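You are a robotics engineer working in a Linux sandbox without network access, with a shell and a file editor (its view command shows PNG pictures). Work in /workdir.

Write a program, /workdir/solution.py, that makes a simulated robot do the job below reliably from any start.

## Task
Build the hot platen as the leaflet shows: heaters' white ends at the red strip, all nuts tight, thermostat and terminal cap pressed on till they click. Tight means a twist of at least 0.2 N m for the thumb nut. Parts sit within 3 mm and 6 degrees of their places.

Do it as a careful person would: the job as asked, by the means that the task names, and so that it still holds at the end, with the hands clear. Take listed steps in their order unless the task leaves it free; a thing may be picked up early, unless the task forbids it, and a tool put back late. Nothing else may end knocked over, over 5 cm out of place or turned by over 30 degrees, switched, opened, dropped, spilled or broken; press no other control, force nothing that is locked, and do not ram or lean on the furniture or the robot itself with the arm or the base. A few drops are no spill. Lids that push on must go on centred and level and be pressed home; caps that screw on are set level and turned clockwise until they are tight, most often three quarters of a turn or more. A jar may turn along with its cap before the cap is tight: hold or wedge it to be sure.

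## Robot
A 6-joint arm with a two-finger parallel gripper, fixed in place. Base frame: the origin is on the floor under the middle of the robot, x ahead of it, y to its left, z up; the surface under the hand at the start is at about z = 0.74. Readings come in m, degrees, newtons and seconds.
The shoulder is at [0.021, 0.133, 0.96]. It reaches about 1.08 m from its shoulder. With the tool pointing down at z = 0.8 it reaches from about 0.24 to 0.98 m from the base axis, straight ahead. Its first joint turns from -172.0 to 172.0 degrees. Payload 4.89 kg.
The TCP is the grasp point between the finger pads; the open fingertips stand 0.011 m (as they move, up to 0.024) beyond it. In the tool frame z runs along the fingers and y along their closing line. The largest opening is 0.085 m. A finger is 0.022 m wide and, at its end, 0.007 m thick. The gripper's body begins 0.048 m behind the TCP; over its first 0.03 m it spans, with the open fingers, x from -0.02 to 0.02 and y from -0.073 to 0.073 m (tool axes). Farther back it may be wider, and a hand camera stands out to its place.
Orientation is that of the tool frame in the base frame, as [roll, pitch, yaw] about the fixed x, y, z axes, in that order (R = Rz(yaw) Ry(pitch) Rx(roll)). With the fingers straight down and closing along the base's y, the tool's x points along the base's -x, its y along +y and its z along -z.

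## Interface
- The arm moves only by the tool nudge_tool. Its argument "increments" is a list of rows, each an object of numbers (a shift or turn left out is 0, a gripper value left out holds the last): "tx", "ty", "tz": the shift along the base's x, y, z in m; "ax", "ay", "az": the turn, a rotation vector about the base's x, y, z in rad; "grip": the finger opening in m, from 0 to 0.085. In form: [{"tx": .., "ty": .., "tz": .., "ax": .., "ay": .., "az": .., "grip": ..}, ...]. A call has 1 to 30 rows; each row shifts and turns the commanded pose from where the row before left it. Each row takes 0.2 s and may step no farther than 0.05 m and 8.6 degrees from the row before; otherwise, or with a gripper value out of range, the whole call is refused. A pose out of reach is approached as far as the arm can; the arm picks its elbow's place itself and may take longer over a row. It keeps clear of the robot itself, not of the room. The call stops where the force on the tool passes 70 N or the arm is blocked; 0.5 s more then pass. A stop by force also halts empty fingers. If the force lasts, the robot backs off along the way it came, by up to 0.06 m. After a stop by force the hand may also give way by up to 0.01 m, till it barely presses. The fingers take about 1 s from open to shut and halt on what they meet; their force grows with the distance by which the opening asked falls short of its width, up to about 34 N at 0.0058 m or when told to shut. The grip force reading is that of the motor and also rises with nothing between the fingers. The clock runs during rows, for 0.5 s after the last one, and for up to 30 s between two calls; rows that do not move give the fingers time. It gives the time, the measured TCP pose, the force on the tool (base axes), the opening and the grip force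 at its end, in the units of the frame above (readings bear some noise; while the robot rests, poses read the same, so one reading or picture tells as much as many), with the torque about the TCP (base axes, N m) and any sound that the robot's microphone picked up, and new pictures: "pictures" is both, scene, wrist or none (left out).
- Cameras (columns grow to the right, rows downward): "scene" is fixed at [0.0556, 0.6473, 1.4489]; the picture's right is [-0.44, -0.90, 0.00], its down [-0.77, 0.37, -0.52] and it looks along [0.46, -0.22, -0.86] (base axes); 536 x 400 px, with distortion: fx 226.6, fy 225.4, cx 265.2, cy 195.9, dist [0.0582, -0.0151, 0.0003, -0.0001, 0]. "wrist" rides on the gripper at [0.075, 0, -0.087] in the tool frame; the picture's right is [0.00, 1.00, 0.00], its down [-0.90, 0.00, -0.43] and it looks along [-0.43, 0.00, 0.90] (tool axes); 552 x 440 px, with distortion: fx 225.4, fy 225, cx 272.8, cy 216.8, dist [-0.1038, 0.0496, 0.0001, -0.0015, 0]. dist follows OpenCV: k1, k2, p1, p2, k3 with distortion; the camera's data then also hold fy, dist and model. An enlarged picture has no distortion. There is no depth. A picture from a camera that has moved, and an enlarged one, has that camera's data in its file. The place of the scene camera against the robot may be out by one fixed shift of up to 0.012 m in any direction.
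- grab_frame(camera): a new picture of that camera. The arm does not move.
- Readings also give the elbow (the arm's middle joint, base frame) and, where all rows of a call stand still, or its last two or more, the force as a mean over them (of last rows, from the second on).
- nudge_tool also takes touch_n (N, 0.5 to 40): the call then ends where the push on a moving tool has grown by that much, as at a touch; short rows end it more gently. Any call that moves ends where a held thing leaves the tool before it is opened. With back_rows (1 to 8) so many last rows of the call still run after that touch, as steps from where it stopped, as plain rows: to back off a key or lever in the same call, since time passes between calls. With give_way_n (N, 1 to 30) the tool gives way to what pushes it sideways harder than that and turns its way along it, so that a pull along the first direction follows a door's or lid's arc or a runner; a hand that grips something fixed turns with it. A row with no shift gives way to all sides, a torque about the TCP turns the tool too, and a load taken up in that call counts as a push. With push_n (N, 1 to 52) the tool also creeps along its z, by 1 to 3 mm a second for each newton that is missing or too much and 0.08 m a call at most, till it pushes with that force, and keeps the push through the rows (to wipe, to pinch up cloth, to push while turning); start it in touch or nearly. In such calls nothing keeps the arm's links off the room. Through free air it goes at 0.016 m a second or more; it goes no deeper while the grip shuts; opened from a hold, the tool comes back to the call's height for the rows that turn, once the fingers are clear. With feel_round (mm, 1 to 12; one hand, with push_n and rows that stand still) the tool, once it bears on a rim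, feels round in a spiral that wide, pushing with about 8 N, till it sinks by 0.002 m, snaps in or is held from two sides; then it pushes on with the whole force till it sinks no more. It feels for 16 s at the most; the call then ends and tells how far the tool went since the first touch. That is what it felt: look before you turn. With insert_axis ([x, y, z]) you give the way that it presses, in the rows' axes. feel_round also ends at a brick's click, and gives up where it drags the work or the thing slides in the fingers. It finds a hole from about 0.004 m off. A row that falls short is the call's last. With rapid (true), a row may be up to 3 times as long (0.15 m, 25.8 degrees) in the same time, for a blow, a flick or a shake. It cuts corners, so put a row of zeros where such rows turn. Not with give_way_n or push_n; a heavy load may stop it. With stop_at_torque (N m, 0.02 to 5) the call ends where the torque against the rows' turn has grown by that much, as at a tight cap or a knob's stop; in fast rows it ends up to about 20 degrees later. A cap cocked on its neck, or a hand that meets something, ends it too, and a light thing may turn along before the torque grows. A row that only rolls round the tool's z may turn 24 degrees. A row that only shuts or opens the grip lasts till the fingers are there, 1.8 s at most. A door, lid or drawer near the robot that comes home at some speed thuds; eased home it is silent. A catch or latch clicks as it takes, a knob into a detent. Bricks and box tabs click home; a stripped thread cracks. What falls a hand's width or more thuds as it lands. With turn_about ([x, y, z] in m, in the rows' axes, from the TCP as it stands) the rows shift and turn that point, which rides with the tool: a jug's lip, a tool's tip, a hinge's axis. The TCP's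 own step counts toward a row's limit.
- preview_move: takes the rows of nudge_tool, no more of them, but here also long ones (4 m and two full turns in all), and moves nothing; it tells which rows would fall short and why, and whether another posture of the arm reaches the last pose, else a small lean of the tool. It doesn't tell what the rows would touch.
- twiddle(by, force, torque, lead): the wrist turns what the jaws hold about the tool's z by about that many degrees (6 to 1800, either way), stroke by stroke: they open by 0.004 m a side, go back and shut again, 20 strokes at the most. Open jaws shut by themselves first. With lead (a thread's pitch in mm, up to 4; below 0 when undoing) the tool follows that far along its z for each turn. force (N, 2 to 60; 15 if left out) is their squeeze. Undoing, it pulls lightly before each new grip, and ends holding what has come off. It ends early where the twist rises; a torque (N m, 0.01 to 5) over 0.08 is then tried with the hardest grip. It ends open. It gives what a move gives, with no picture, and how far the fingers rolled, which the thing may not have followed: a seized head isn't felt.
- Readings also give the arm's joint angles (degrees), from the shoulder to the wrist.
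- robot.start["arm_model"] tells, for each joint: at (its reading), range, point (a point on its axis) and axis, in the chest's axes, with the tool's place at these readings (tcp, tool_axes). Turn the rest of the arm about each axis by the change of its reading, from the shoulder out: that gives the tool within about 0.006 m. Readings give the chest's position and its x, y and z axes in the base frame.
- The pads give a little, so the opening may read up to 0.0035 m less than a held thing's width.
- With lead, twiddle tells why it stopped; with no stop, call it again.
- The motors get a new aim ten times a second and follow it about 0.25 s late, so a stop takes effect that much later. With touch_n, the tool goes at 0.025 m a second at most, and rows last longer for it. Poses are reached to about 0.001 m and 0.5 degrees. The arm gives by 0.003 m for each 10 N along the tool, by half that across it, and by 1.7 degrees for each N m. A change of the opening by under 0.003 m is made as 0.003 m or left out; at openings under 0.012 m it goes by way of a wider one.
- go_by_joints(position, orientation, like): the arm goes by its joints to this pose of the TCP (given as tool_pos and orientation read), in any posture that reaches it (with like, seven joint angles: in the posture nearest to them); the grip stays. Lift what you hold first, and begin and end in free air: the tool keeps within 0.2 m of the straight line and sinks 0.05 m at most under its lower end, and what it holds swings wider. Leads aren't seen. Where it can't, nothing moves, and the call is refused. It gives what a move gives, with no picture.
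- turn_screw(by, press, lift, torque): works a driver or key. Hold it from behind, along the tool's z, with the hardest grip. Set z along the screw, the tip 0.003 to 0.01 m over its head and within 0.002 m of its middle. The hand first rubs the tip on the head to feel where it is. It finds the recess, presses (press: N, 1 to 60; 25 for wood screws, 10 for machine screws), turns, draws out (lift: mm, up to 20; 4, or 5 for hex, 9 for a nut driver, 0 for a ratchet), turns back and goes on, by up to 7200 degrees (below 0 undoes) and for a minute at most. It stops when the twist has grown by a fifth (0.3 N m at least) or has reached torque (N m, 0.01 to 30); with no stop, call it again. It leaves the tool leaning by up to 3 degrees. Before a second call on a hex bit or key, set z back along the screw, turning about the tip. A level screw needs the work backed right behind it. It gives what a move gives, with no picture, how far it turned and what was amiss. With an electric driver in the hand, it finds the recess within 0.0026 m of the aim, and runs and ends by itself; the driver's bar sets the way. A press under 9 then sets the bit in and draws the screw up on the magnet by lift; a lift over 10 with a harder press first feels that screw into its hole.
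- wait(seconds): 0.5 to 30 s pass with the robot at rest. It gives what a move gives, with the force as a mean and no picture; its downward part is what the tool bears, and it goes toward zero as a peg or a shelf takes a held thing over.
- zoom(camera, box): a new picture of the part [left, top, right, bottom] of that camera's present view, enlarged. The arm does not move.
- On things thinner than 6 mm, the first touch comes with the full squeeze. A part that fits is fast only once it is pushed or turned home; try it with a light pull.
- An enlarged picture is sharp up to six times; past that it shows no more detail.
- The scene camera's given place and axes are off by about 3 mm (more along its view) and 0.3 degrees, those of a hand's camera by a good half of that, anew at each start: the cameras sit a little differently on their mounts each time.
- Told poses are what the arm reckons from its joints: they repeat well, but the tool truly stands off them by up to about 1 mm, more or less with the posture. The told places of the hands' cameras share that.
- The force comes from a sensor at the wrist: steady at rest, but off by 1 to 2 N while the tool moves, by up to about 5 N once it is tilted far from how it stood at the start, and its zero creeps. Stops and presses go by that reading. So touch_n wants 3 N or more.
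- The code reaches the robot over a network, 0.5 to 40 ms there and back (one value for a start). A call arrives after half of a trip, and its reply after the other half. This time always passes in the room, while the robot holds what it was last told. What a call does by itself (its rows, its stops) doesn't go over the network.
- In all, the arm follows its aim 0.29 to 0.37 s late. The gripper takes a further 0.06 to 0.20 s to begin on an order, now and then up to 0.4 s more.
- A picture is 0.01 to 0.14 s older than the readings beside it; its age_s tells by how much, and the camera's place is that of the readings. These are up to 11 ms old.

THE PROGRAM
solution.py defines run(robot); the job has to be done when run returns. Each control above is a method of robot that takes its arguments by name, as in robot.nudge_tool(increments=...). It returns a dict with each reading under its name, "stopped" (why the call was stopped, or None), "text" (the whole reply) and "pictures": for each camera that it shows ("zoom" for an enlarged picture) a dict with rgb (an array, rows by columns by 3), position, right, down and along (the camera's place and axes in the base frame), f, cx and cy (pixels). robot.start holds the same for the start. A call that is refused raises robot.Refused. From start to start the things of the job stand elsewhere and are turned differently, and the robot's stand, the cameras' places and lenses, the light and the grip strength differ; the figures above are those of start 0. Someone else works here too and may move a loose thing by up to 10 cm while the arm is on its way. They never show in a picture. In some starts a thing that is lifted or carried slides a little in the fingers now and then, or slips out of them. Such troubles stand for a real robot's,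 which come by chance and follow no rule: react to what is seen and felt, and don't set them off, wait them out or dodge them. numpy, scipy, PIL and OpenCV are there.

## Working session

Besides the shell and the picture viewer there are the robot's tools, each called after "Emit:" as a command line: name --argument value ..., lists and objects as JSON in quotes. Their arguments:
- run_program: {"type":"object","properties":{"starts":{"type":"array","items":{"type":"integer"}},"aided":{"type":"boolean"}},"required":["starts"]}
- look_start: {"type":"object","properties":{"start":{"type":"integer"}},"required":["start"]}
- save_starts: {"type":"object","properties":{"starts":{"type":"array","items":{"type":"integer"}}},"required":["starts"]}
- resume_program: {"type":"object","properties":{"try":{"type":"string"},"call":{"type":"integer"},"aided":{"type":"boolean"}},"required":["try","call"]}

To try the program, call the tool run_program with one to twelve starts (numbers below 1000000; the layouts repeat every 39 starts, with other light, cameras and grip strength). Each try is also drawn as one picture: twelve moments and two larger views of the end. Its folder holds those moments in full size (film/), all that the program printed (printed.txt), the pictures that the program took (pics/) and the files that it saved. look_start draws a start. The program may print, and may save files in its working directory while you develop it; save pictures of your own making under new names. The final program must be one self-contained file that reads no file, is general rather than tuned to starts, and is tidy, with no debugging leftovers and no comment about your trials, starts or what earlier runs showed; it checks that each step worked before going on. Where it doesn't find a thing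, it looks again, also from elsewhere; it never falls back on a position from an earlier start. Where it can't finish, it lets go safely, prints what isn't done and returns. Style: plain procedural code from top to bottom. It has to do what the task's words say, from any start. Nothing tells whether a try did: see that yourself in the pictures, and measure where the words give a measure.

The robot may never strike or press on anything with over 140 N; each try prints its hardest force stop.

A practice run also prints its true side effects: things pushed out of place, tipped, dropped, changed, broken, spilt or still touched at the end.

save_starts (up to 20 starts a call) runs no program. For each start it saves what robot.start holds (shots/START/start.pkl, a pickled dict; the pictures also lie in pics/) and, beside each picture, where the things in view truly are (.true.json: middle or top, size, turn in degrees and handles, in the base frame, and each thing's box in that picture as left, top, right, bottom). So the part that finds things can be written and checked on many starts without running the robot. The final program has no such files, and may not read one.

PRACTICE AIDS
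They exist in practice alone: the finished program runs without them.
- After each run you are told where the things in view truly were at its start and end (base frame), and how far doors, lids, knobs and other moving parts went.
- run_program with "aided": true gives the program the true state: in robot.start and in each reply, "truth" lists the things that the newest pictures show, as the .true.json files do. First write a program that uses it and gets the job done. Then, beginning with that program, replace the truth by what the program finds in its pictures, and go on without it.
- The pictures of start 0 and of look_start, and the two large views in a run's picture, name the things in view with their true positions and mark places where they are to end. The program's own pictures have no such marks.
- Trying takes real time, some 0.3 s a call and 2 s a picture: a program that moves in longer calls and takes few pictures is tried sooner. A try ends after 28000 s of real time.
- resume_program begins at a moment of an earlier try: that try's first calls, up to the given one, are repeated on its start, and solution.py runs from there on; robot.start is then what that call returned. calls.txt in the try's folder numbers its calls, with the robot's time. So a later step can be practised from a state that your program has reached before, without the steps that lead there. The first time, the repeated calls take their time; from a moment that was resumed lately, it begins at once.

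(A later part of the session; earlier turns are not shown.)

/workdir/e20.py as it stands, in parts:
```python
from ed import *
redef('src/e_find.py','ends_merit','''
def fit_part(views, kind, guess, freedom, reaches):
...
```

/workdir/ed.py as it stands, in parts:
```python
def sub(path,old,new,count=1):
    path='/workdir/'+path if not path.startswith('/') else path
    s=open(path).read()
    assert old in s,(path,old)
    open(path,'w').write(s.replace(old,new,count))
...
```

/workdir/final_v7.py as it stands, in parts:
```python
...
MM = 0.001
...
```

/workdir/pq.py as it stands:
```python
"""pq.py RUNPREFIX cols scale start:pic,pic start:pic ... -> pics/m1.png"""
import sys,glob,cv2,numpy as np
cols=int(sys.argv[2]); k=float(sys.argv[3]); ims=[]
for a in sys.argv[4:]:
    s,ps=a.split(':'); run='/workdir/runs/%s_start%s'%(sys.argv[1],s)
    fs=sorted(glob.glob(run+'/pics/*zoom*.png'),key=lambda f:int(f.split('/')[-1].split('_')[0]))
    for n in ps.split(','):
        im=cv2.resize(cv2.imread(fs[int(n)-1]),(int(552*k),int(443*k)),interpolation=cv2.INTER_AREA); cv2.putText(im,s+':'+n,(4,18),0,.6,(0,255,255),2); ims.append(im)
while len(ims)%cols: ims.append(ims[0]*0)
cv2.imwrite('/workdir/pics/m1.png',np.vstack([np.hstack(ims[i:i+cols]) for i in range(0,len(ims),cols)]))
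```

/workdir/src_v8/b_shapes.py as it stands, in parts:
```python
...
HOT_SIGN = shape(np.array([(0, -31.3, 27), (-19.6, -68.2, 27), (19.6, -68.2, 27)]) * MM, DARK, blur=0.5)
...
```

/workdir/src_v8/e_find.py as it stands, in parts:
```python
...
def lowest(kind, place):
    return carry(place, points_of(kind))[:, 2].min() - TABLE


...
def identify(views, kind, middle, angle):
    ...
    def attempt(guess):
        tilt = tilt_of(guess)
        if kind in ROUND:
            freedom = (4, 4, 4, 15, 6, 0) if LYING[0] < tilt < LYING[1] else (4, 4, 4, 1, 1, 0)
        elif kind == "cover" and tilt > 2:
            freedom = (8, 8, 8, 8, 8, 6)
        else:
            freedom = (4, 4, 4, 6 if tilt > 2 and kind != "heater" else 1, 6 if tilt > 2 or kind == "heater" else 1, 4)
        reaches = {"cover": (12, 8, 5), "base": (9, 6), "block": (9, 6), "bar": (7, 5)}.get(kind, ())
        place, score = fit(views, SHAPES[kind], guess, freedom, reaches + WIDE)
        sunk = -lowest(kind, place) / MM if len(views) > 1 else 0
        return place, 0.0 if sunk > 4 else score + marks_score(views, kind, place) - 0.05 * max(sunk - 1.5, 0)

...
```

View /workdir/pics/m1.png

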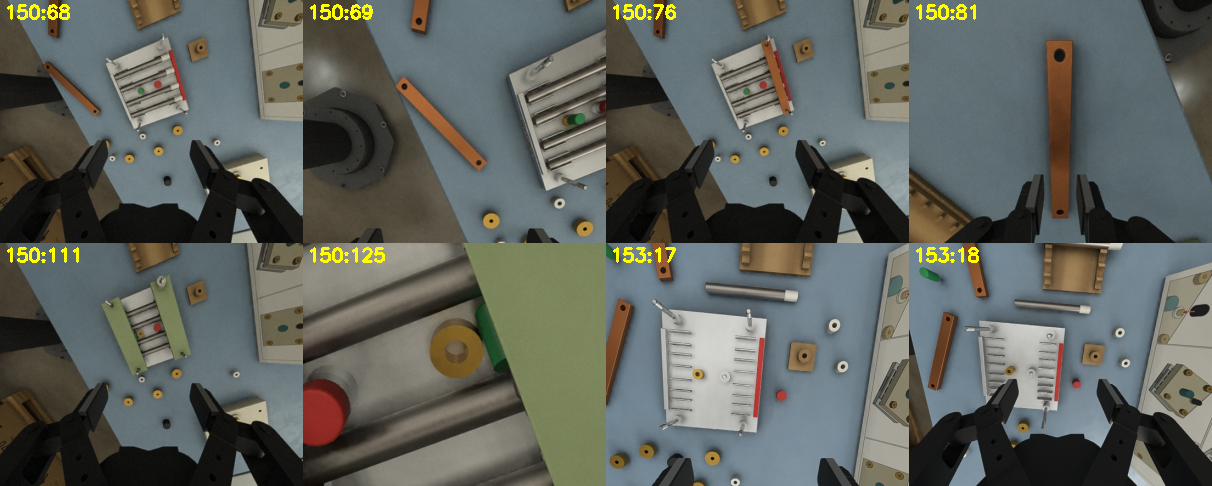

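```bash
cd /workdir && awk '$3=="p82"{f=1} f{print} $3=="p101"{exit}' runs/069_start150/log.txt | grep -v -E "drift|vs truth|best 0.00|identify|sightings|line_up|inspect|offset_in_seat  best|finish|refit|add_part  ->" | sed 's/  */ /g' | cut -c1-150; python pq.py 069 4 0.55 150:77,82,83,84,90,91,97,98
```

```text
 442 c275 p82 measure_held [ 16.7 -0.6 26.6 179.9 0.7 -179.8] d[-0.1 -0.6 -1.1 -0.1 -0.5 -0.2] best 1.00 of 9
 442 c276 p83 track_base [ 0. 0. 0. 0. -0. 0.] best 0.86 of 1
 448 c280 p83 start [ 0.2 -0. 54. 180. -0.6 90.1]
 452 c282 p83 . nudge_tool {'touch_n': 5} [ 0.3 -0.4 36.3] F [0.4, -0.5, -2.9] 0.0181 stopped in row 6: the force on the tool changed by as much as wa
 453 c283 p83 . nudge_tool {'push_n': 5} [ 0.3 -0.4 36.1] F [-1.2, 1.0, 5.5] [-0.79, 0.6, 3.0] 0.0181 
 460 c285 p83 . nudge_tool {'push_n': 8, 'feel_round': 1.5} [-0.9 0.4 -0.4] F [0.3, -0.2, -3.3] [-0.52, 0.44, 1.37] 0.0181 stopped in row 3: it sank a
 460 c285 p83 lower -> True 
 464 c288 p84 track_base [ 0. -0.3 0. 0. -0. 0.1] best 0.78 of 1
 464 c289 p85 offset_in_seat bar (0,-52,28.6,0) 0 -> [ 0.1 0.1 -0.1 -0. -0.6 0. ] 
 474 c293 p87 > add_part block [761.8 124.1 740. 0. 0. 10.1] ({},{})
 474 c293 p87 plan_grasp -> (4.43,[ 785.4 128.3 766.1 -180. 0. -169.9],0,[ 721.4 -253. 804.4 180. 0. 90. ]) 
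 487 c300 p88 take -> [ 24.3 0. 26.3 180. -0.2 180. ] 
 496 c303 p89 measure_held [ 24.9 -0.7 26.4 -179.9 -0.1 -179.9] d[-0.6 -0.7 -0.1 0.1 -0. -0.1] best 1.00 of 9
 496 c304 p90 track_base [ 0. 0.2 0. -0. -0. -0.2] best 0.84 of 1
 505 c310 p90 start [ 0.1 -0.5 44.2 180. 0.1 89.9]
 506 c311 p90 . nudge_tool {'touch_n': 4} [ 0.1 -0.1 39.3] F [-0.3, -0.1, -2.0] 0.038 stopped in row 6: the force on the tool changed by as much as wa
 508 c312 p90 . nudge_tool {'touch_n': 5} [ 0.2 -0.1 26.5] F [-0.2, 0.5, 0.0] 0.038 stopped in row 7: the force on the tool changed by as much as was 
 510 c313 p90 . nudge_tool {'push_n': 5} [ 0.2 -0.1 26.5] F [-0.8, 1.9, 4.9] [-0.33, 0.48, 2.86] 0.038 
 516 c315 p90 . nudge_tool {'push_n': 8, 'feel_round': 1.5} [ 0.2 0.7 -0.2] F [0.1, -1.2, 0.0] [-0.85, 0.42, 3.31] 0.038 stopped in row 3: it sank and
 516 c315 p90 lower -> True 
 519 c318 p91 track_base [-0.2 1.4 0. -0. -0. -0.2] best 0.70 of 3
 519 c319 p92 offset_in_seat block (0,52,38.8,0) 0 -> [-0.7 0.1 0.4 0.3 0. 0.2] 
 525 c323 p94 > add_part block [571.2 210.3 740. 0. 0. 164.6] ({},{})
 525 c323 p94 plan_grasp -> (3.98,[594.3 203.9 766.1 180. 0. 164.6],0,[ 618.9 -252.4 804.4 180. 0. 89.6]) 
 538 c330 p95 take -> [ 24.1 0. 25.9 180. 0.1 0. ] 
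 547 c333 p96 measure_held [ 24.5 -0.7 26.1 180. 0.1 0.1] d[ 0.4 0.7 -0.3 -0. 0. -0.1] best 0.99 of 9
 547 c334 p97 track_base [ 0.3 0.1 0. 0. -0. 0.3] best 0.73 of 3
 556 c340 p97 start [ 0. -0.2 43.9 179.8 -0.1 90.1]
 560 c342 p97 . nudge_tool {'touch_n': 5} [ 0.1 -0.5 26.6] F [0.0, -1.2, -0.5] 0.038 stopped in row 6: the force on the tool changed by as much as was
 561 c343 p97 . nudge_tool {'push_n': 5} [ 0.1 -0.6 26.7] F [-1.6, 2.0, 4.6] [-0.89, 0.06, 2.92] 0.038 
 568 c345 p97 . nudge_tool {'push_n': 8, 'feel_round': 1.5} [-0.4 0.2 0.3] F [0.0, -0.5, 1.8] [-0.09, -0.3, 2.97] 0.038 stopped in row 3: it sank and 
 569 c346 p97 lower -> True 
 572 c349 p98 track_base [-0.2 -0.2 0. 0. -0. 0. ] best 0.68 of 3
 572 c350 p99 offset_in_seat block (0,-52,38.8,0) 0 -> [ 0.1 0.4 0.4 0.1 -0. -0.1] 
```

View /workdir/pics/m1.png

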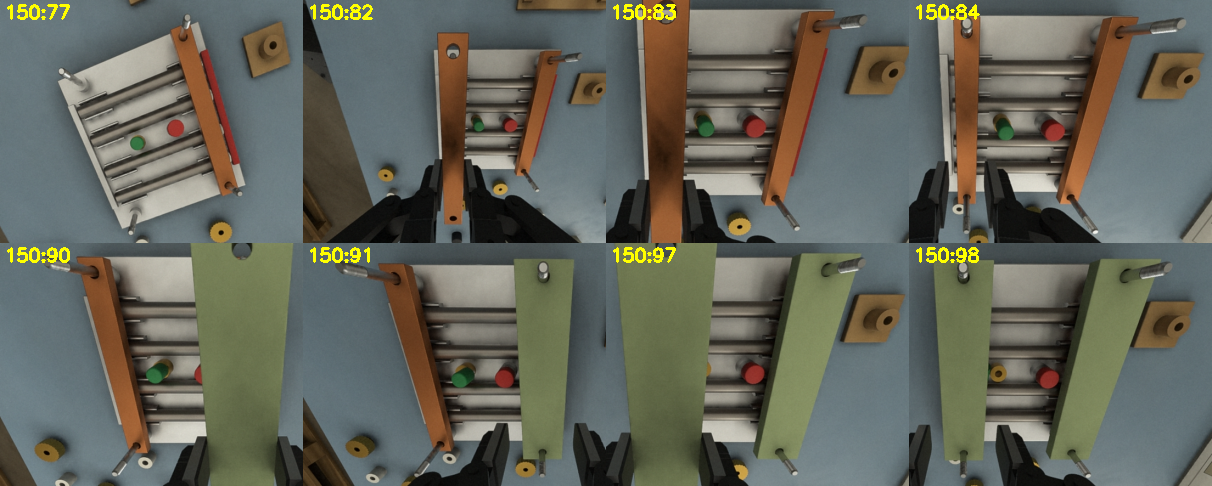

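```bash
cd /workdir && python - <<'E'
from ed import sub
sub('src/e_find.py','''        sunk = -lowest(kind, place) / MM if len(views) > 1 else 0
''','''        # The base is measured before the camera's mount is known, so it may well seem to lie under the table.
        sunk = -lowest(kind, place) / MM if len(views) > 1 and kind != "base" else 0
''')
E
cat > solution.py <<'E'
def run(robot):
    print(robot.start["text"][:200])
E
```

```text
(no output)
```

Emit:
resume_program --try "069_start150" --call 346

```text
start 150: the program ran to its end; ended at 569 s after 0 calls; force stops 0; side effects: platen pad1 is still touched; picture: runs/070_start150/film.png
truly, at the start (base frame, m): cartridge heater middle [0.74, 0.029, 0.758], turned -90.0 degrees; cartridge heater middle [0.74, -0.007, 0.758], turned -90.0 degrees; cartridge heater middle [0.74, -0.043, 0.758], turned -90.0 degrees; cartridge heater middle [0.74, -0.079, 0.758], turned -90.0 degrees; heat sensor middle [0.894, -0.322, 0.754], turned 110.0 degrees; copper clamp bar middle [0.491, -0.169, 0.745], turned -66.0 degrees; insulating block middle [0.763, 0.124, 0.746], turned -170.0 degrees; copper clamp bar middle [0.556, 0.015, 0.745], turned 54.0 degrees; insulating block middle [0.572, 0.21, 0.746], turned -15.0 degrees; platen cover middle [0.817, -0.596, 0.767], turned 0.0 degrees; white spacer middle [0.609, -0.342, 0.747], turned -115.0 degrees; white spacer middle [0.502, -0.376, 0.747], turned 124.0 degrees; white spacer middle [0.794, -0.432, 0.747], turned -8.0 degrees; safety thermostat middle [0.795, -0.281, 0.749], turned 176.0 degrees; terminal cap middle [0.625, -0.511, 0.749], turned 124.0 degrees; thumb nut middle [0.503, -0.327, 0.747], turned -90.0 degrees
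truly, at the end (base frame, m): cartridge heater middle [0.671, -0.277, 0.762], turned -90.0 degrees; cartridge heater middle [0.671, -0.181, 0.762], turned -90.0 degrees; cartridge heater middle [0.672, -0.211, 0.762], turned -90.0 degrees; cartridge heater middle [0.672, -0.247, 0.762], turned -90.0 degrees; insulating block middle [0.724, -0.229, 0.785], turned 90.0 degrees; insulating block middle [0.62, -0.229, 0.785], turned -90.0 degrees; platen cover middle [0.817, -0.596, 0.767], turned 0.0 degrees; safety thermostat middle [0.692, -0.229, 0.775], turned 179.0 degrees; terminal cap middle [0.625, -0.511, 0.749], turned 124.0 degrees; thumb nut middle [0.503, -0.327, 0.747], turned -90.0 degrees; thumb nut middle [0.548, -0.393, 0.747], turned -46.0 degrees; thumb nut middle [0.635, -0.399, 0.747], turned -86.0 degrees; heater plate middle [0.672, -0.229, 0.78], turned -90.0 degrees; sensor stand middle [0.805, -0.19, 0.75], turned -90.0 degrees; heater stand middle [0.74, -0.025, 0.749], turned -90.0 degrees; leaflet middle [1.021, -0.202, 0.873], turned -91.0 degrees
clock: 568.6
tool_pos: [0.6194, -0.2531, 0.8051]
orientation: [-180.0, 0.1, 89.9]
force: [0.3, -0.4, -1.4]
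moment: [0.03, 0.02, 0.0]
gripper_width: 0.038
grip_force: 35.9
joint angles: [-36.9, 31.3, 0
```

```bash
cd /workdir && python pq.py 069 4 0.55 150:92,96,97,99; ls runs/069_start150/pics | sed -n '190,200p' | tr '\n' ' '; sed -n '319,349p' runs/069_start150/calls.txt | tr '\n' ';'
```

```text
362_zoom.png 364_zoom.json 364_zoom.png 369_zoom.json 369_zoom.png 375_zoom.json 375_zoom.png 376_zoom.json 376_zoom.png 392_zoom.json 392_zoom.png 319 519.2 s zoom;320 522.7 s nudge_tool;321 522.7 s zoom;322 525.0 s nudge_tool;323 525.0 s zoom;324 528.1 s nudge_tool;325 531.2 s nudge_tool;326 532.5 s nudge_tool;327 532.5 s zoom;328 534.8 s nudge_tool;329 536.1 s nudge_tool;330 537.7 s nudge_tool;331 544.4 s nudge_tool;332 547.1 s nudge_tool;333 547.1 s zoom;334 547.3 s zoom;335 549.1 s nudge_tool;336 550.3 s nudge_tool;337 551.8 s nudge_tool;338 553.3 s nudge_tool;339 554.8 s nudge_tool;340 556.2 s nudge_tool;341 558.1 s nudge_tool;342 559.8 s nudge_tool;343 561.1 s nudge_tool;344 562.0 s nudge_tool;345 567.7 s nudge_tool;346 568.6 s nudge_tool;347 569.9 s nudge_tool;348 571.5 s nudge_tool;349 571.6 s zoom;
```

View /workdir/pics/m1.png

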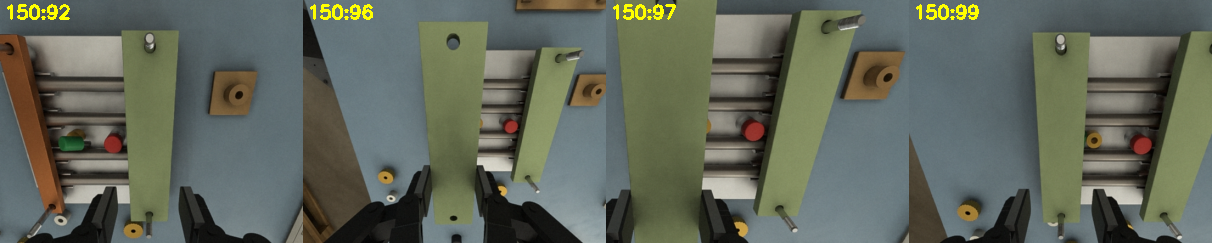

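```bash
cd /workdir && cat build.sh && wc -l src/*.py && cat src/i_*.py
```

```text
#!/bin/bash
cd /workdir
cat src/*.py > solution.py
for extra in "$@"; do cat $extra.py >> solution.py; done
python -m py_compile solution.py && wc -l solution.py
   84 src/a_head.py
  170 src/b_shapes.py
  192 src/c_fit.py
  258 src/e_find.py
  193 src/f_arm.py
  284 src/g_look.py
  202 src/h_plan.py
  452 src/i_job.py
 1835 total
# ---------------------------------------------------------------- handling a part

def holding(kind):
    return -4 * MM < STATE["opening"] - width_of(kind) < 2.5 * MM


def let_go(kind):
    set_grip(width_of(kind) + 6 * MM)
    STATE["load"] = np.zeros((0, 3))
    rise(0.045)


def fit_nearby(view, kind, guess, freedom, others=()):
    """Fits a part that should be at or near a pose, or less likely at one of the others. Returns its pose, or None."""
    fits = [fit_part([view], kind, guess, freedom, reaches) for reaches in (NARROW, WIDE)]
    fits += [(place, score - 0.06) for place, score in (fit_part([view], kind, p, freedom, WIDE) for p in others)]
    place, score = fit_ends([view], kind, best_of(fits)[0], guess)
    return place if score > (0.55 if kind in (*SLABS, "cover") else 0.3) else None


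def refit(kind, place):
    """Looks at a resting part and fits it again, free to shift and turn on what it rests on."""
    upward = np.abs(place[2, :3])
    freedom = 0.4 + 3 * np.r_[np.sqrt(np.maximum(1 - upward ** 2, 0)), upward]
    return fit_nearby(look(carry(place, points_of(kind)), 0.012), kind, place, freedom)


def take(kind, place, tool):
    """Grips a part and lifts it. Returns its pose in the tool frame, or None."""
    tried_here = among(tool[:3, 3], [other[:3, 3] for other in STATE["failed"]])
    STATE["failed"].append(tool)
    if travel(drawn_in(shifted(tool, 0.035 * UP)), grip=width_of(kind) + 7 * MM):
        return None
    now = refit(kind, place)
    if now is not None:
        tool, place = now @ inverse(place) @ tool, now
    elif not tried_here:
        return None
    move(drawn_in(shifted(tool, 0.022 * UP)), tool, step=0.005, touch_n=7)
    if np.linalg.norm(difference(tool, STATE["tool"])[:3]) < 3 * MM:
        set_grip(0)
        if holding(kind):
            held = as_gripped(kind, inverse(STATE["tool"]) @ place)
            STATE["load"] = carry(held, points_of(kind))
            STATE["failed"].pop()
            rise(0.03)
            return held
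        if tried_here and STATE["opening"] < 3 * MM:
            STATE["rejected"].append(carry(place, patch_middle(kind)))
    let_go(kind)
    return None


def measure_held(kind, held):
    """Fits a part where it is in the fingers, since it may have slid down or turned between the pads."""
    view = look(carry(STATE["tool"] @ held, points_of(kind)), 0.01)
    guess, pads = view["tool"] @ held, view["tool"] @ pose([0, 0, 0.015])
    best = fit_part([view], kind, guess, (1.5, 1, 0.5, 0.7, 0.7, 0 if kind in ROUND else 2), (3, 2, 1, 0.7, 0.5))
    freedom = (0.3, 1, 4, 1, 1, 0) if kind in ROUND else (4, 1, 4, 1, 7, 1) if kind == "heater" else (4, 4, 4, 4, 6, 6)
    reaches, doubt, enough = ((14, 10, 7), 0.03, 1) if kind in SLABS else ((7,), 0.12, 0.7)
    if kind in ROUND:
        # A small part looks much the same lower down as nearer to the camera's side, and sliding is the likelier.
        slid = fit_part([view], kind, guess, freedom, (3, 2, 1, 0.7, 0.5))
        best = slid if slid[0][2, 3] < guess[2, 3] - 1.2 * MM else best
    for drop, turn in ((0, 0), (4, 0), (8, 0), (0, -7), (0, 7), (0, -18), (0, 18))[:3 if kind in ROUND else None]:
        start = shifted(pads @ pose(turn=spin("y", turn)) @ inverse(pads) @ guess, -drop * MM * UP)
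        place, score = fit_part([view], kind, start, freedom, (*reaches, *WIDE, 0.5))
        if place[2, 3] < guess[2, 3] + MM or kind not in ROUND:
            best = best_of([best, (place, score - doubt)])
        if best[1] > enough:
            break
    held = inverse(view["tool"]) @ fit_ends([view], kind, best[0], guess)[0]
    STATE["load"] = carry(held, points_of(kind))
    return held


def set_down(kind, tool):
    """Lowers what the hand holds till it rests, and lets go."""
    travel(drawn_in(shifted(tool, 0.025 * UP)))
    move(shifted(tool, -3 * MM * UP), step=0.004, touch_n=5)
    let_go(kind)


def aim_at(kind, seat):
    """A seat's pose, corrected by a close look at the stud or terminal that the part goes on to."""
    target = seat_pose(seat)
    if kind not in PEGS:
        return target
    view = look(carry(target, PEGS[kind]["points"]), 0.01)
    place, score = fit([view], [PEGS[kind]], target, (1, 1, 0, 0, 0, 0), (1.5, 1, 0.7, 0.5))
    return place if score > 0.45 else target


def skirt_platen(goal):
    """Carries a small part round the platen's near side to a corner, not over the gaps between the heaters."""
    here, there = (carry(inverse(STATE["base"]), tool[:3, 3]) for tool in (STATE["aim"], goal))
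    side = np.sign(there[0]) * 0.115
    corners = [(-side, max(here[1], -0.105)), (-side, -0.105)] * bool(here[0] * side < 0 and here[1] > -0.09)
    corners += [(side, -0.105)] * bool(abs(here[0] - side) > 0.02 and (corners or here[1] < -0.075))
    stops = [pose(carry(STATE["base"], (x, y, 0.125)), goal[:3, :3]) for x, y in corners + [(side, there[1])]]
    return travel(stops[0]) or move(*map(drawn_in, stops))


def line_up(kind, held, seat, goal):
    """Brings a held part just over its seat. Returns the part's pose in the hand and the tool's goal, or None."""
    over = (ENTRIES[kind][0] + 28) * MM * UP
    found_again = False
    for _ in range(4):
        if goal is None or travel(shifted(goal, over)) or not holding(kind):
            break
        held = measure_held(kind, held)
        if kind == "cover" or track_base() or found_again:
            better = aligned(kind, held, aim_at(kind, seat), goal)
            near = shifted(better, over - 0.024 * UP)
            if alike(goal, better, 0.008, 5) and "force" not in move(near, step=0.005, touch_n=8):
                move(near)
                settle(near, carry(held, cuboid((-72, 72) if kind in (*SLABS, "cover") else (0,), (0,), (0,))))
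                return held, better
        else:
            found_again = recover_base()
            if not found_again:
                break
        goal = plan_release(kind, held, goal, [seat_pose(seat)], ground_round(STATE["base"][:3, 3]))[2]
    return held, None


def lower(kind, goal):
    """Lowers a part from just over its seat, feeling for the way where it catches. Tells whether it found it."""
    def above():
        return STATE["tool"][2, 3] - goal[2, 3]

    entry, found = np.array(ENTRIES[kind]) * MM
    if move(shifted(STATE["aim"], -min(8 * MM, entry) * UP), step=0.0015, touch_n=4):
        found += np.clip(above() - entry, 0, 3 * MM)
    for newtons, radius in ((5, 1.5), (5, 3), (8, 1.5), (16, 0)):
        move(shifted(STATE["aim"], -(above() + MM) * UP), step=0.0015 if kind == "heater" else 0.003, touch_n=5)
        caught = above()
        if caught > 2 * MM and holding(kind):
            push(newtons)
        if above() > max(found, caught - MM) and holding(kind) and radius and kind != "heater":
            push(8, feel_round=radius)
        if above() < found or not holding(kind) or kind == "heater":
            break
    strayed = kind in ROUND and apart(STATE["tool"][:3, 3], goal[:3, 3]) > 5 * MM
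    return above() < found and holding(kind) and not strayed


def press_home(*forces):
    """Pushes harder and harder till there is a click."""
    for newtons in forces:
        push(newtons)
        if STATE["clicked"]:
            return


def put(kind, held, seat, goal):
    """Puts a held part in a seat and lets go. Returns None, or the part's pose in the hand if it is still there."""
    for _ in range(3):
        held, goal = line_up(kind, held, seat, goal)
        if goal is None:
            break
        STATE["clicked"] = False
        if lower(kind, goal) or (kind in CLICKING and STATE["clicked"]):
            if kind in CLICKING:
                press_home(20, 32)
            if kind == "heater":
                rise(MM)
            let_go(kind)
            return None
        rise(0.02)
    return held


def lay_flat(kind, place, ground):
    """Grips a slab that stands on its edge by its faces, tips it and lets it topple. Tells whether it got hold."""
    middle, thickness = carry(place, patch_middle(kind)), 2 * patch_middle(kind)[2]
    hand, plans = hand_points(thickness + 5 * MM), []
    for turn, lean, roll in product((0, 180), (0, -20, -45), (47, -47)):
        tool = pose(middle + (width_of(kind) / 2 - 0.001) * UP, tool_turn(heading(place[:3, 0]) + turn, lean))
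        tool = shifted(tool, -0.019 * tool[:3, 2])
        tipped = pose(middle) @ twist(np.r_[0, 0, 0, np.radians(roll) * place[:3, 0]]) @ pose(-middle) @ tool
        sunk = lowest(kind, place) - lowest(kind, tipped @ inverse(tool) @ place)
        tipped = shifted(tipped, (sunk + 1.5 * MM) * UP)
        if within_reach(tool) and within_reach(tipped):
            cost = 0.08 * abs(lean) + crowding(tool, hand, ground) + crowding(tipped, hand, ground)
            plans.append((cost, tool, tipped))
    cost, tool, tipped = min(plans, key=lambda plan: plan[0], default=(np.inf, None, None))
    if cost > 50 or travel(drawn_in(shifted(tool, 0.03 * UP)), grip=thickness + 12 * MM):
        return False
    if not move(tool, step=0.005, touch_n=7):
        set_grip(0)
    gripped = abs(STATE["opening"] - thickness) < 4 * MM
    if gripped:
        move(shifted(tool, 0.01 * UP), shifted(tipped, 0.01 * UP), step=0.006)
        move(tipped, step=0.003, touch_n=4)
    set_grip(thickness + 5 * MM)
    move(STATE["aim"] @ pose([0, 0, -0.025]), step=0.005)
    rise(0.04)
    return gripped


def pick_out(kind, place, ground):
    """Pinches the top of a part that lies between the heaters, and sets it on the plate's bare end."""
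    middle = carry(inverse(STATE["base"]) @ place, patch_middle(kind))
    spot = carry(STATE["base"], [*middle[:2], 0.028 + finger_reach(width_of(kind))])
    tools = [pose(spot + aside * MM * towards(yaw), tool_turn(yaw))
             for yaw in heading(STATE["base"][:3, 0]) + np.array([0, 180, 90, -90]) for aside in (0, -4, 4, -7, 7)]
    tools = [tool for tool in tools if within_reach(tool) and crowding(tool, STATE["hands"][kind], ground) < np.inf]
    if not tools or travel(shifted(tools[0], 0.006 * UP), grip=width_of(kind) + 6 * MM):
        return False
    move(shifted(tools[0], -0.004 * UP), step=0.001, touch_n=4)
    set_grip(0)
    gripped = STATE["opening"] > 6 * MM
    if gripped:
        way = STATE["base"][:3, :2] @ ([np.sign(middle[0]) * 0.072, 0] - middle[:2])
        start = STATE["aim"]
        lifted = shifted(start, 0.016 * UP)
        move(lifted, shifted(lifted, way), shifted(start, way), step=0.005, touch_n=6)
    let_go(kind)
    return gripped


def shove(kind, place, ground):
    """Moves a part that can't be gripped where it is: draws it in if it is far, else slides it out."""
    middle = carry(place, patch_middle(kind))
    along = towards(heading(place[:3, 0]))
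    across = np.cross(UP, along)
    low = lowest(kind, place)
    if radius_of(middle) > 0.9:
        inward = -towards(bearing_of(middle))
        strokes = [(np.sign(across @ inward) * across if kind in LONG else inward, 0.06, low + 0.003)]
    else:
        ways = [along, -along] if kind in LONG else [STATE["base"][:3, :3] @ towards(45 * k) for k in range(8)]
        ways.sort(key=lambda way: way @ (STATE["base"][:3, 3] - middle))
        strokes = [(way, length, low + 0.004) for length in (0.06 if kind in LONG else 0.034, 0.02) for way in ways]
    plans = [plan_shove(kind, place, ground, *stroke) for stroke in strokes]
    _, first, last = plans[np.argmin([plan[0] + 25 * number / len(plans) for number, plan in enumerate(plans)])]
    STATE["failed"].clear()
    if first is None or travel(drawn_in(shifted(first, 0.035 * UP)), grip=0):
        STATE["rejected"].append(middle)
        return
    if not move(first, step=0.005, touch_n=7):
        move(last, step=0.005, touch_n=8)
        STATE["leads"][0] = middle + difference(first, STATE["tool"])[:3]
        move(changed(STATE["aim"], 0.1 * difference(last, first)))
    rise(0.04)


# ---------------------------------------------------------------- finishing and checking a part in its seat

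def offset_in_seat(kind, seat, above=0.0):
    """Looks at a seat. Returns where the part is in the seat's frame, or None if no part shows there."""
    target = seat_pose(seat)
    guess = shifted(target, above * UP)
    for again in (False, True):
        if again:
            stand_over(target[:3, 3], 0.23, 0.04)
            track_base()
        view = look(carry(guess, points_of(kind)), 0.012)
        freedom = (3, 1, 1, 0, 1, 1) if kind == "heater" else (0.7, 0.7, 3, 1.5, 1.5, 0.7)
        propped = [guess @ pose(0.004 * UP, spin("y", slope)) for slope in (-3, 0, 3) if kind in SLABS]
        place = fit_nearby(view, kind, guess, freedom, propped)
        if place is not None and marks_score([view], kind, place) > -0.18:
            return inverse(target) @ place
    return None


def upright_over(kind, seat, offset, height):
    """A tool pose with the fingertips that high over the foot of a round part in its seat."""
    spot = carry(seat_pose(seat) @ offset, [0, 0, height]) + finger_reach(width_of(kind)) * UP
    tools = [with_last_joint(spot, -UP, joint) for joint in range(-90, 91, 15)]
    ground = ground_round(spot)
    return min(tools, key=lambda tool: crowding(tool, STATE["hands"][kind], ground)
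               + abs(last_joint(tool) - last_joint(STATE["tool"])) / 200)


def press_on_top(kind, seat, offset):
    """Presses a part that has not clicked yet with the shut fingertips."""
    tool = upright_over(kind, seat, offset, points_of(kind)[:, 2].max())
    travel(shifted(tool, 0.02 * UP), grip=0)
    move(shifted(tool, 0.005 * UP), step=0.01)
    move(shifted(tool, -0.004 * UP), step=0.002, touch_n=5)
    press_home(25, 38, 52)
    rise(0.045)
    set_grip(width_of(kind) + 6 * MM)


def tighten(seat, offset):
    """Turns a nut down its stud. Tells whether the twist rose to the torque."""
    tool = upright_over("nut", seat, offset, 0.005)
    travel(shifted(tool, 0.02 * UP), grip=width_of("nut") + 8 * MM)
    settle(shifted(tool, 0.02 * UP), np.zeros((1, 3)))
    move(shifted(STATE["aim"], -0.02 * UP), step=0.004, touch_n=7)
    stopped = "" if STATE["tool"][2, 3] - tool[2, 3] < 4 * MM else "blocked"
    for _ in range(3):
        stopped = stopped or call("twiddle", by=1800, force=20, torque=NUT_TORQUE, lead=1.0)
    rise(0.045)
    return "rose to the torque" in stopped


def make_fast(kind, seat):
    """Presses or tightens a part that has been put in its seat, and checks how it sits. Tells whether it is done."""
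    fast = kind != "nut" and (kind not in CLICKING or STATE["clicked"])
    for turn in range(5):
        if kind != "cover":
            track_base()
        offset = offset_in_seat(kind, seat, 0.0 if fast else 0.003)
        if offset is None or np.abs(offset[:2, 3]).max() > (5 if kind == "cover" else 2.6) * MM:
            return False
        if offset[2, 3] < -3 * MM or tilt_of(offset) > 5:
            return False
        if offset[2, 3] < (3 if kind == "nut" else 2) * MM and (fast or kind in CLICKING and turn):
            return True
        if kind == "nut" and offset[2, 3] < 0.009:
            fast = tighten(seat, offset)
        elif kind in CLICKING and turn < 2:
            press_on_top(kind, seat, offset)
            fast = STATE["clicked"]
        else:
            return False
    return False


def finish(kind, seat):
    """Books a part as placed if it can be made fast in that seat."""
    STATE["placed"].append((kind, seat))
    done = make_fast(kind, seat)
    if not done:
        STATE["placed"].pop()
    return done


# ---------------------------------------------------------------- the job

def lies_in(kind, place, seat):
    """Whether a part that has not been booked as placed is in this seat all the same, if not yet fast."""
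    target = seat_pose(seat)
    right_way = kind not in ("heater", "cover") or angle_between(place[:3, 0], target[:3, 0]) < 10
    low = abs(place[2, 3] - target[2, 3]) < (0.009 if kind in ("nut", *CLICKING) else 0.003)
    return apart(place[:3, 3], target[:3, 3]) < 0.005 and low and right_way


def add_part(kind, place, tops):
    """Brings a loose part to a seat, or at least a step nearer. Tells whether it filled a seat."""
    seats = free_seats(kind)
    STATE["clicked"] = False
    if any(lies_in(kind, place, seat) and finish(kind, seat) for seat in seats):
        return True
    if kind == "heater":
        # The far seats are filled first, so that no heater is carried over the others.
        seats = [max(seats, key=lambda seat: apart(seat_pose(seat)[:3, 3], place[:3, 3]))]
    targets = [seat_pose(seat) for seat in seats]
    STATE["leads"].insert(0, carry(place, patch_middle(kind)))
    ground = ground_round(tops[0]["middle"], clutter(tops, kind, place))
    if kind in SLABS and tilt_of(place) > LYING[0]:
        if not lay_flat(kind, place, ground):
            shove(kind, place, ground)
        return False

    (_, tool, number, goal), rests = plan_way(kind, place, ground, targets)
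    failures = len(STATE["failed"])
    crowded = np.inf if tool is None else crowding(tool, STATE["hands"][kind], ground)
    if crowded > (10 if failures else 45) or failures > 2:
        among_heaters = kind in ROUND and over_platen(place[:3, 3], -0.035) and lowest(kind, place) < 0.024
        if not (among_heaters and pick_out(kind, place, ground)):
            shove(kind, place, ground)
        return False
    held = take(kind, place, tool)
    if held is None:
        return False

    if holding(kind) and rests:
        place = rests[number]
        held = measure_held(kind, held)
        STATE["leads"][0] = carry(place, patch_middle(kind))
        set_down(kind, aligned(kind, held, place, goal))
        return False
    if holding(kind) and kind == "spacer" and not over_platen(place[:3, 3]):
        skirt_platen(goal)
    if holding(kind):
        held = put(kind, held, seats[number], goal)
        if held is None:
            STATE["leads"][0] = targets[number][:3, 3]
            return finish(kind, seats[number])

    # It would not go in, so it goes back where it lay; or it has slipped out, and is sought under the hand.
    if STATE["opening"] > 3 * MM:
        STATE["failed"].append(tool)
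        set_down(kind, place @ inverse(held))
    else:
        STATE["leads"][0] = STATE["tool"][:3, 3] * [1, 1, 0] + TABLE * UP
        let_go(kind)
    return False


def recheck():
    """After a mishap, strikes off the loosely seated parts that are no longer there. Tells whether all were."""
    recover_base()
    booked = list(STATE["placed"])
    for kind, seat in booked:
        exposed = {"heater": len(free_seats("bar")) == 2, "sensor": bool(free_seats("cover"))}.get(kind)
        if exposed and not make_fast(kind, seat):
            STATE["placed"].remove((kind, seat))
    return STATE["placed"] == booked


def assemble():
    """Works through the leaflet's steps, and stops at the first that can't be done."""
    kind = None
    for _ in range(80):
        due = [other for other in SEATS if free_seats(other)]
        if due and kind != due[0]:
            kind = due[0]
            list_leads(kind)
        found = due and STATE["setbacks"] < 14 and search(kind)
        if not found:
            return
        if kind == "cover" and STATE["setbacks"] and not over_platen(found[0][:3, 3], 0.07) and not recheck():
            continue
        if add_part(kind, *found):
            if STATE["setbacks"]:
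                recheck()
            STATE["failed"].clear()
            STATE["leads"] = [lead for lead in STATE["leads"] if not over_platen(lead)]
            STATE["setbacks"] = 0
        else:
            STATE["setbacks"] += 1
            recover_base()


def run(robot):
    start = robot.start
    STATE.clear()
    STATE.update(robot=robot, lens=start["pictures"]["wrist"], mount_error=np.zeros(6), load=np.zeros((0, 3)),
                 shoulder=np.add(start["chest position"], start["arm_model"]["point"][0]), clicked=False, setbacks=0,
                 hands={kind: hand_points(width_of(kind) + 6 * MM) for kind in SEATS}, placed=[], failed=[])
    take_in(start)
    STATE.update(aim=STATE["tool"], mount=inverse(STATE["tool"]) @ told_pose(STATE["lens"]),
                 bearings=table_bearings(start["pictures"]["scene"]))
    try:
        rise(TABLE + 0.21 - STATE["aim"][2, 3])
        survey((0.6, 0.92), -8)
        if find_base():
            assemble()
    except (robot.Refused, ArithmeticError, ValueError, cv2.error) as trouble:
        print(f"Can't go on: {trouble}")
    if len(STATE["load"]):
        move(shifted(STATE["aim"], (TABLE - STATE["aim"][2, 3]) * UP), step=0.004, touch_n=5)
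        set_grip(STATE["opening"] + 6 * MM)
    rise(max(TABLE + 0.21 - STATE["aim"][2, 3], 0))
    missing = [f"{kind} ({len(free_seats(kind))})" for kind in SEATS if free_seats(kind)]
    print("Not done: " + ", ".join(missing) if missing else "The platen is built.")
```

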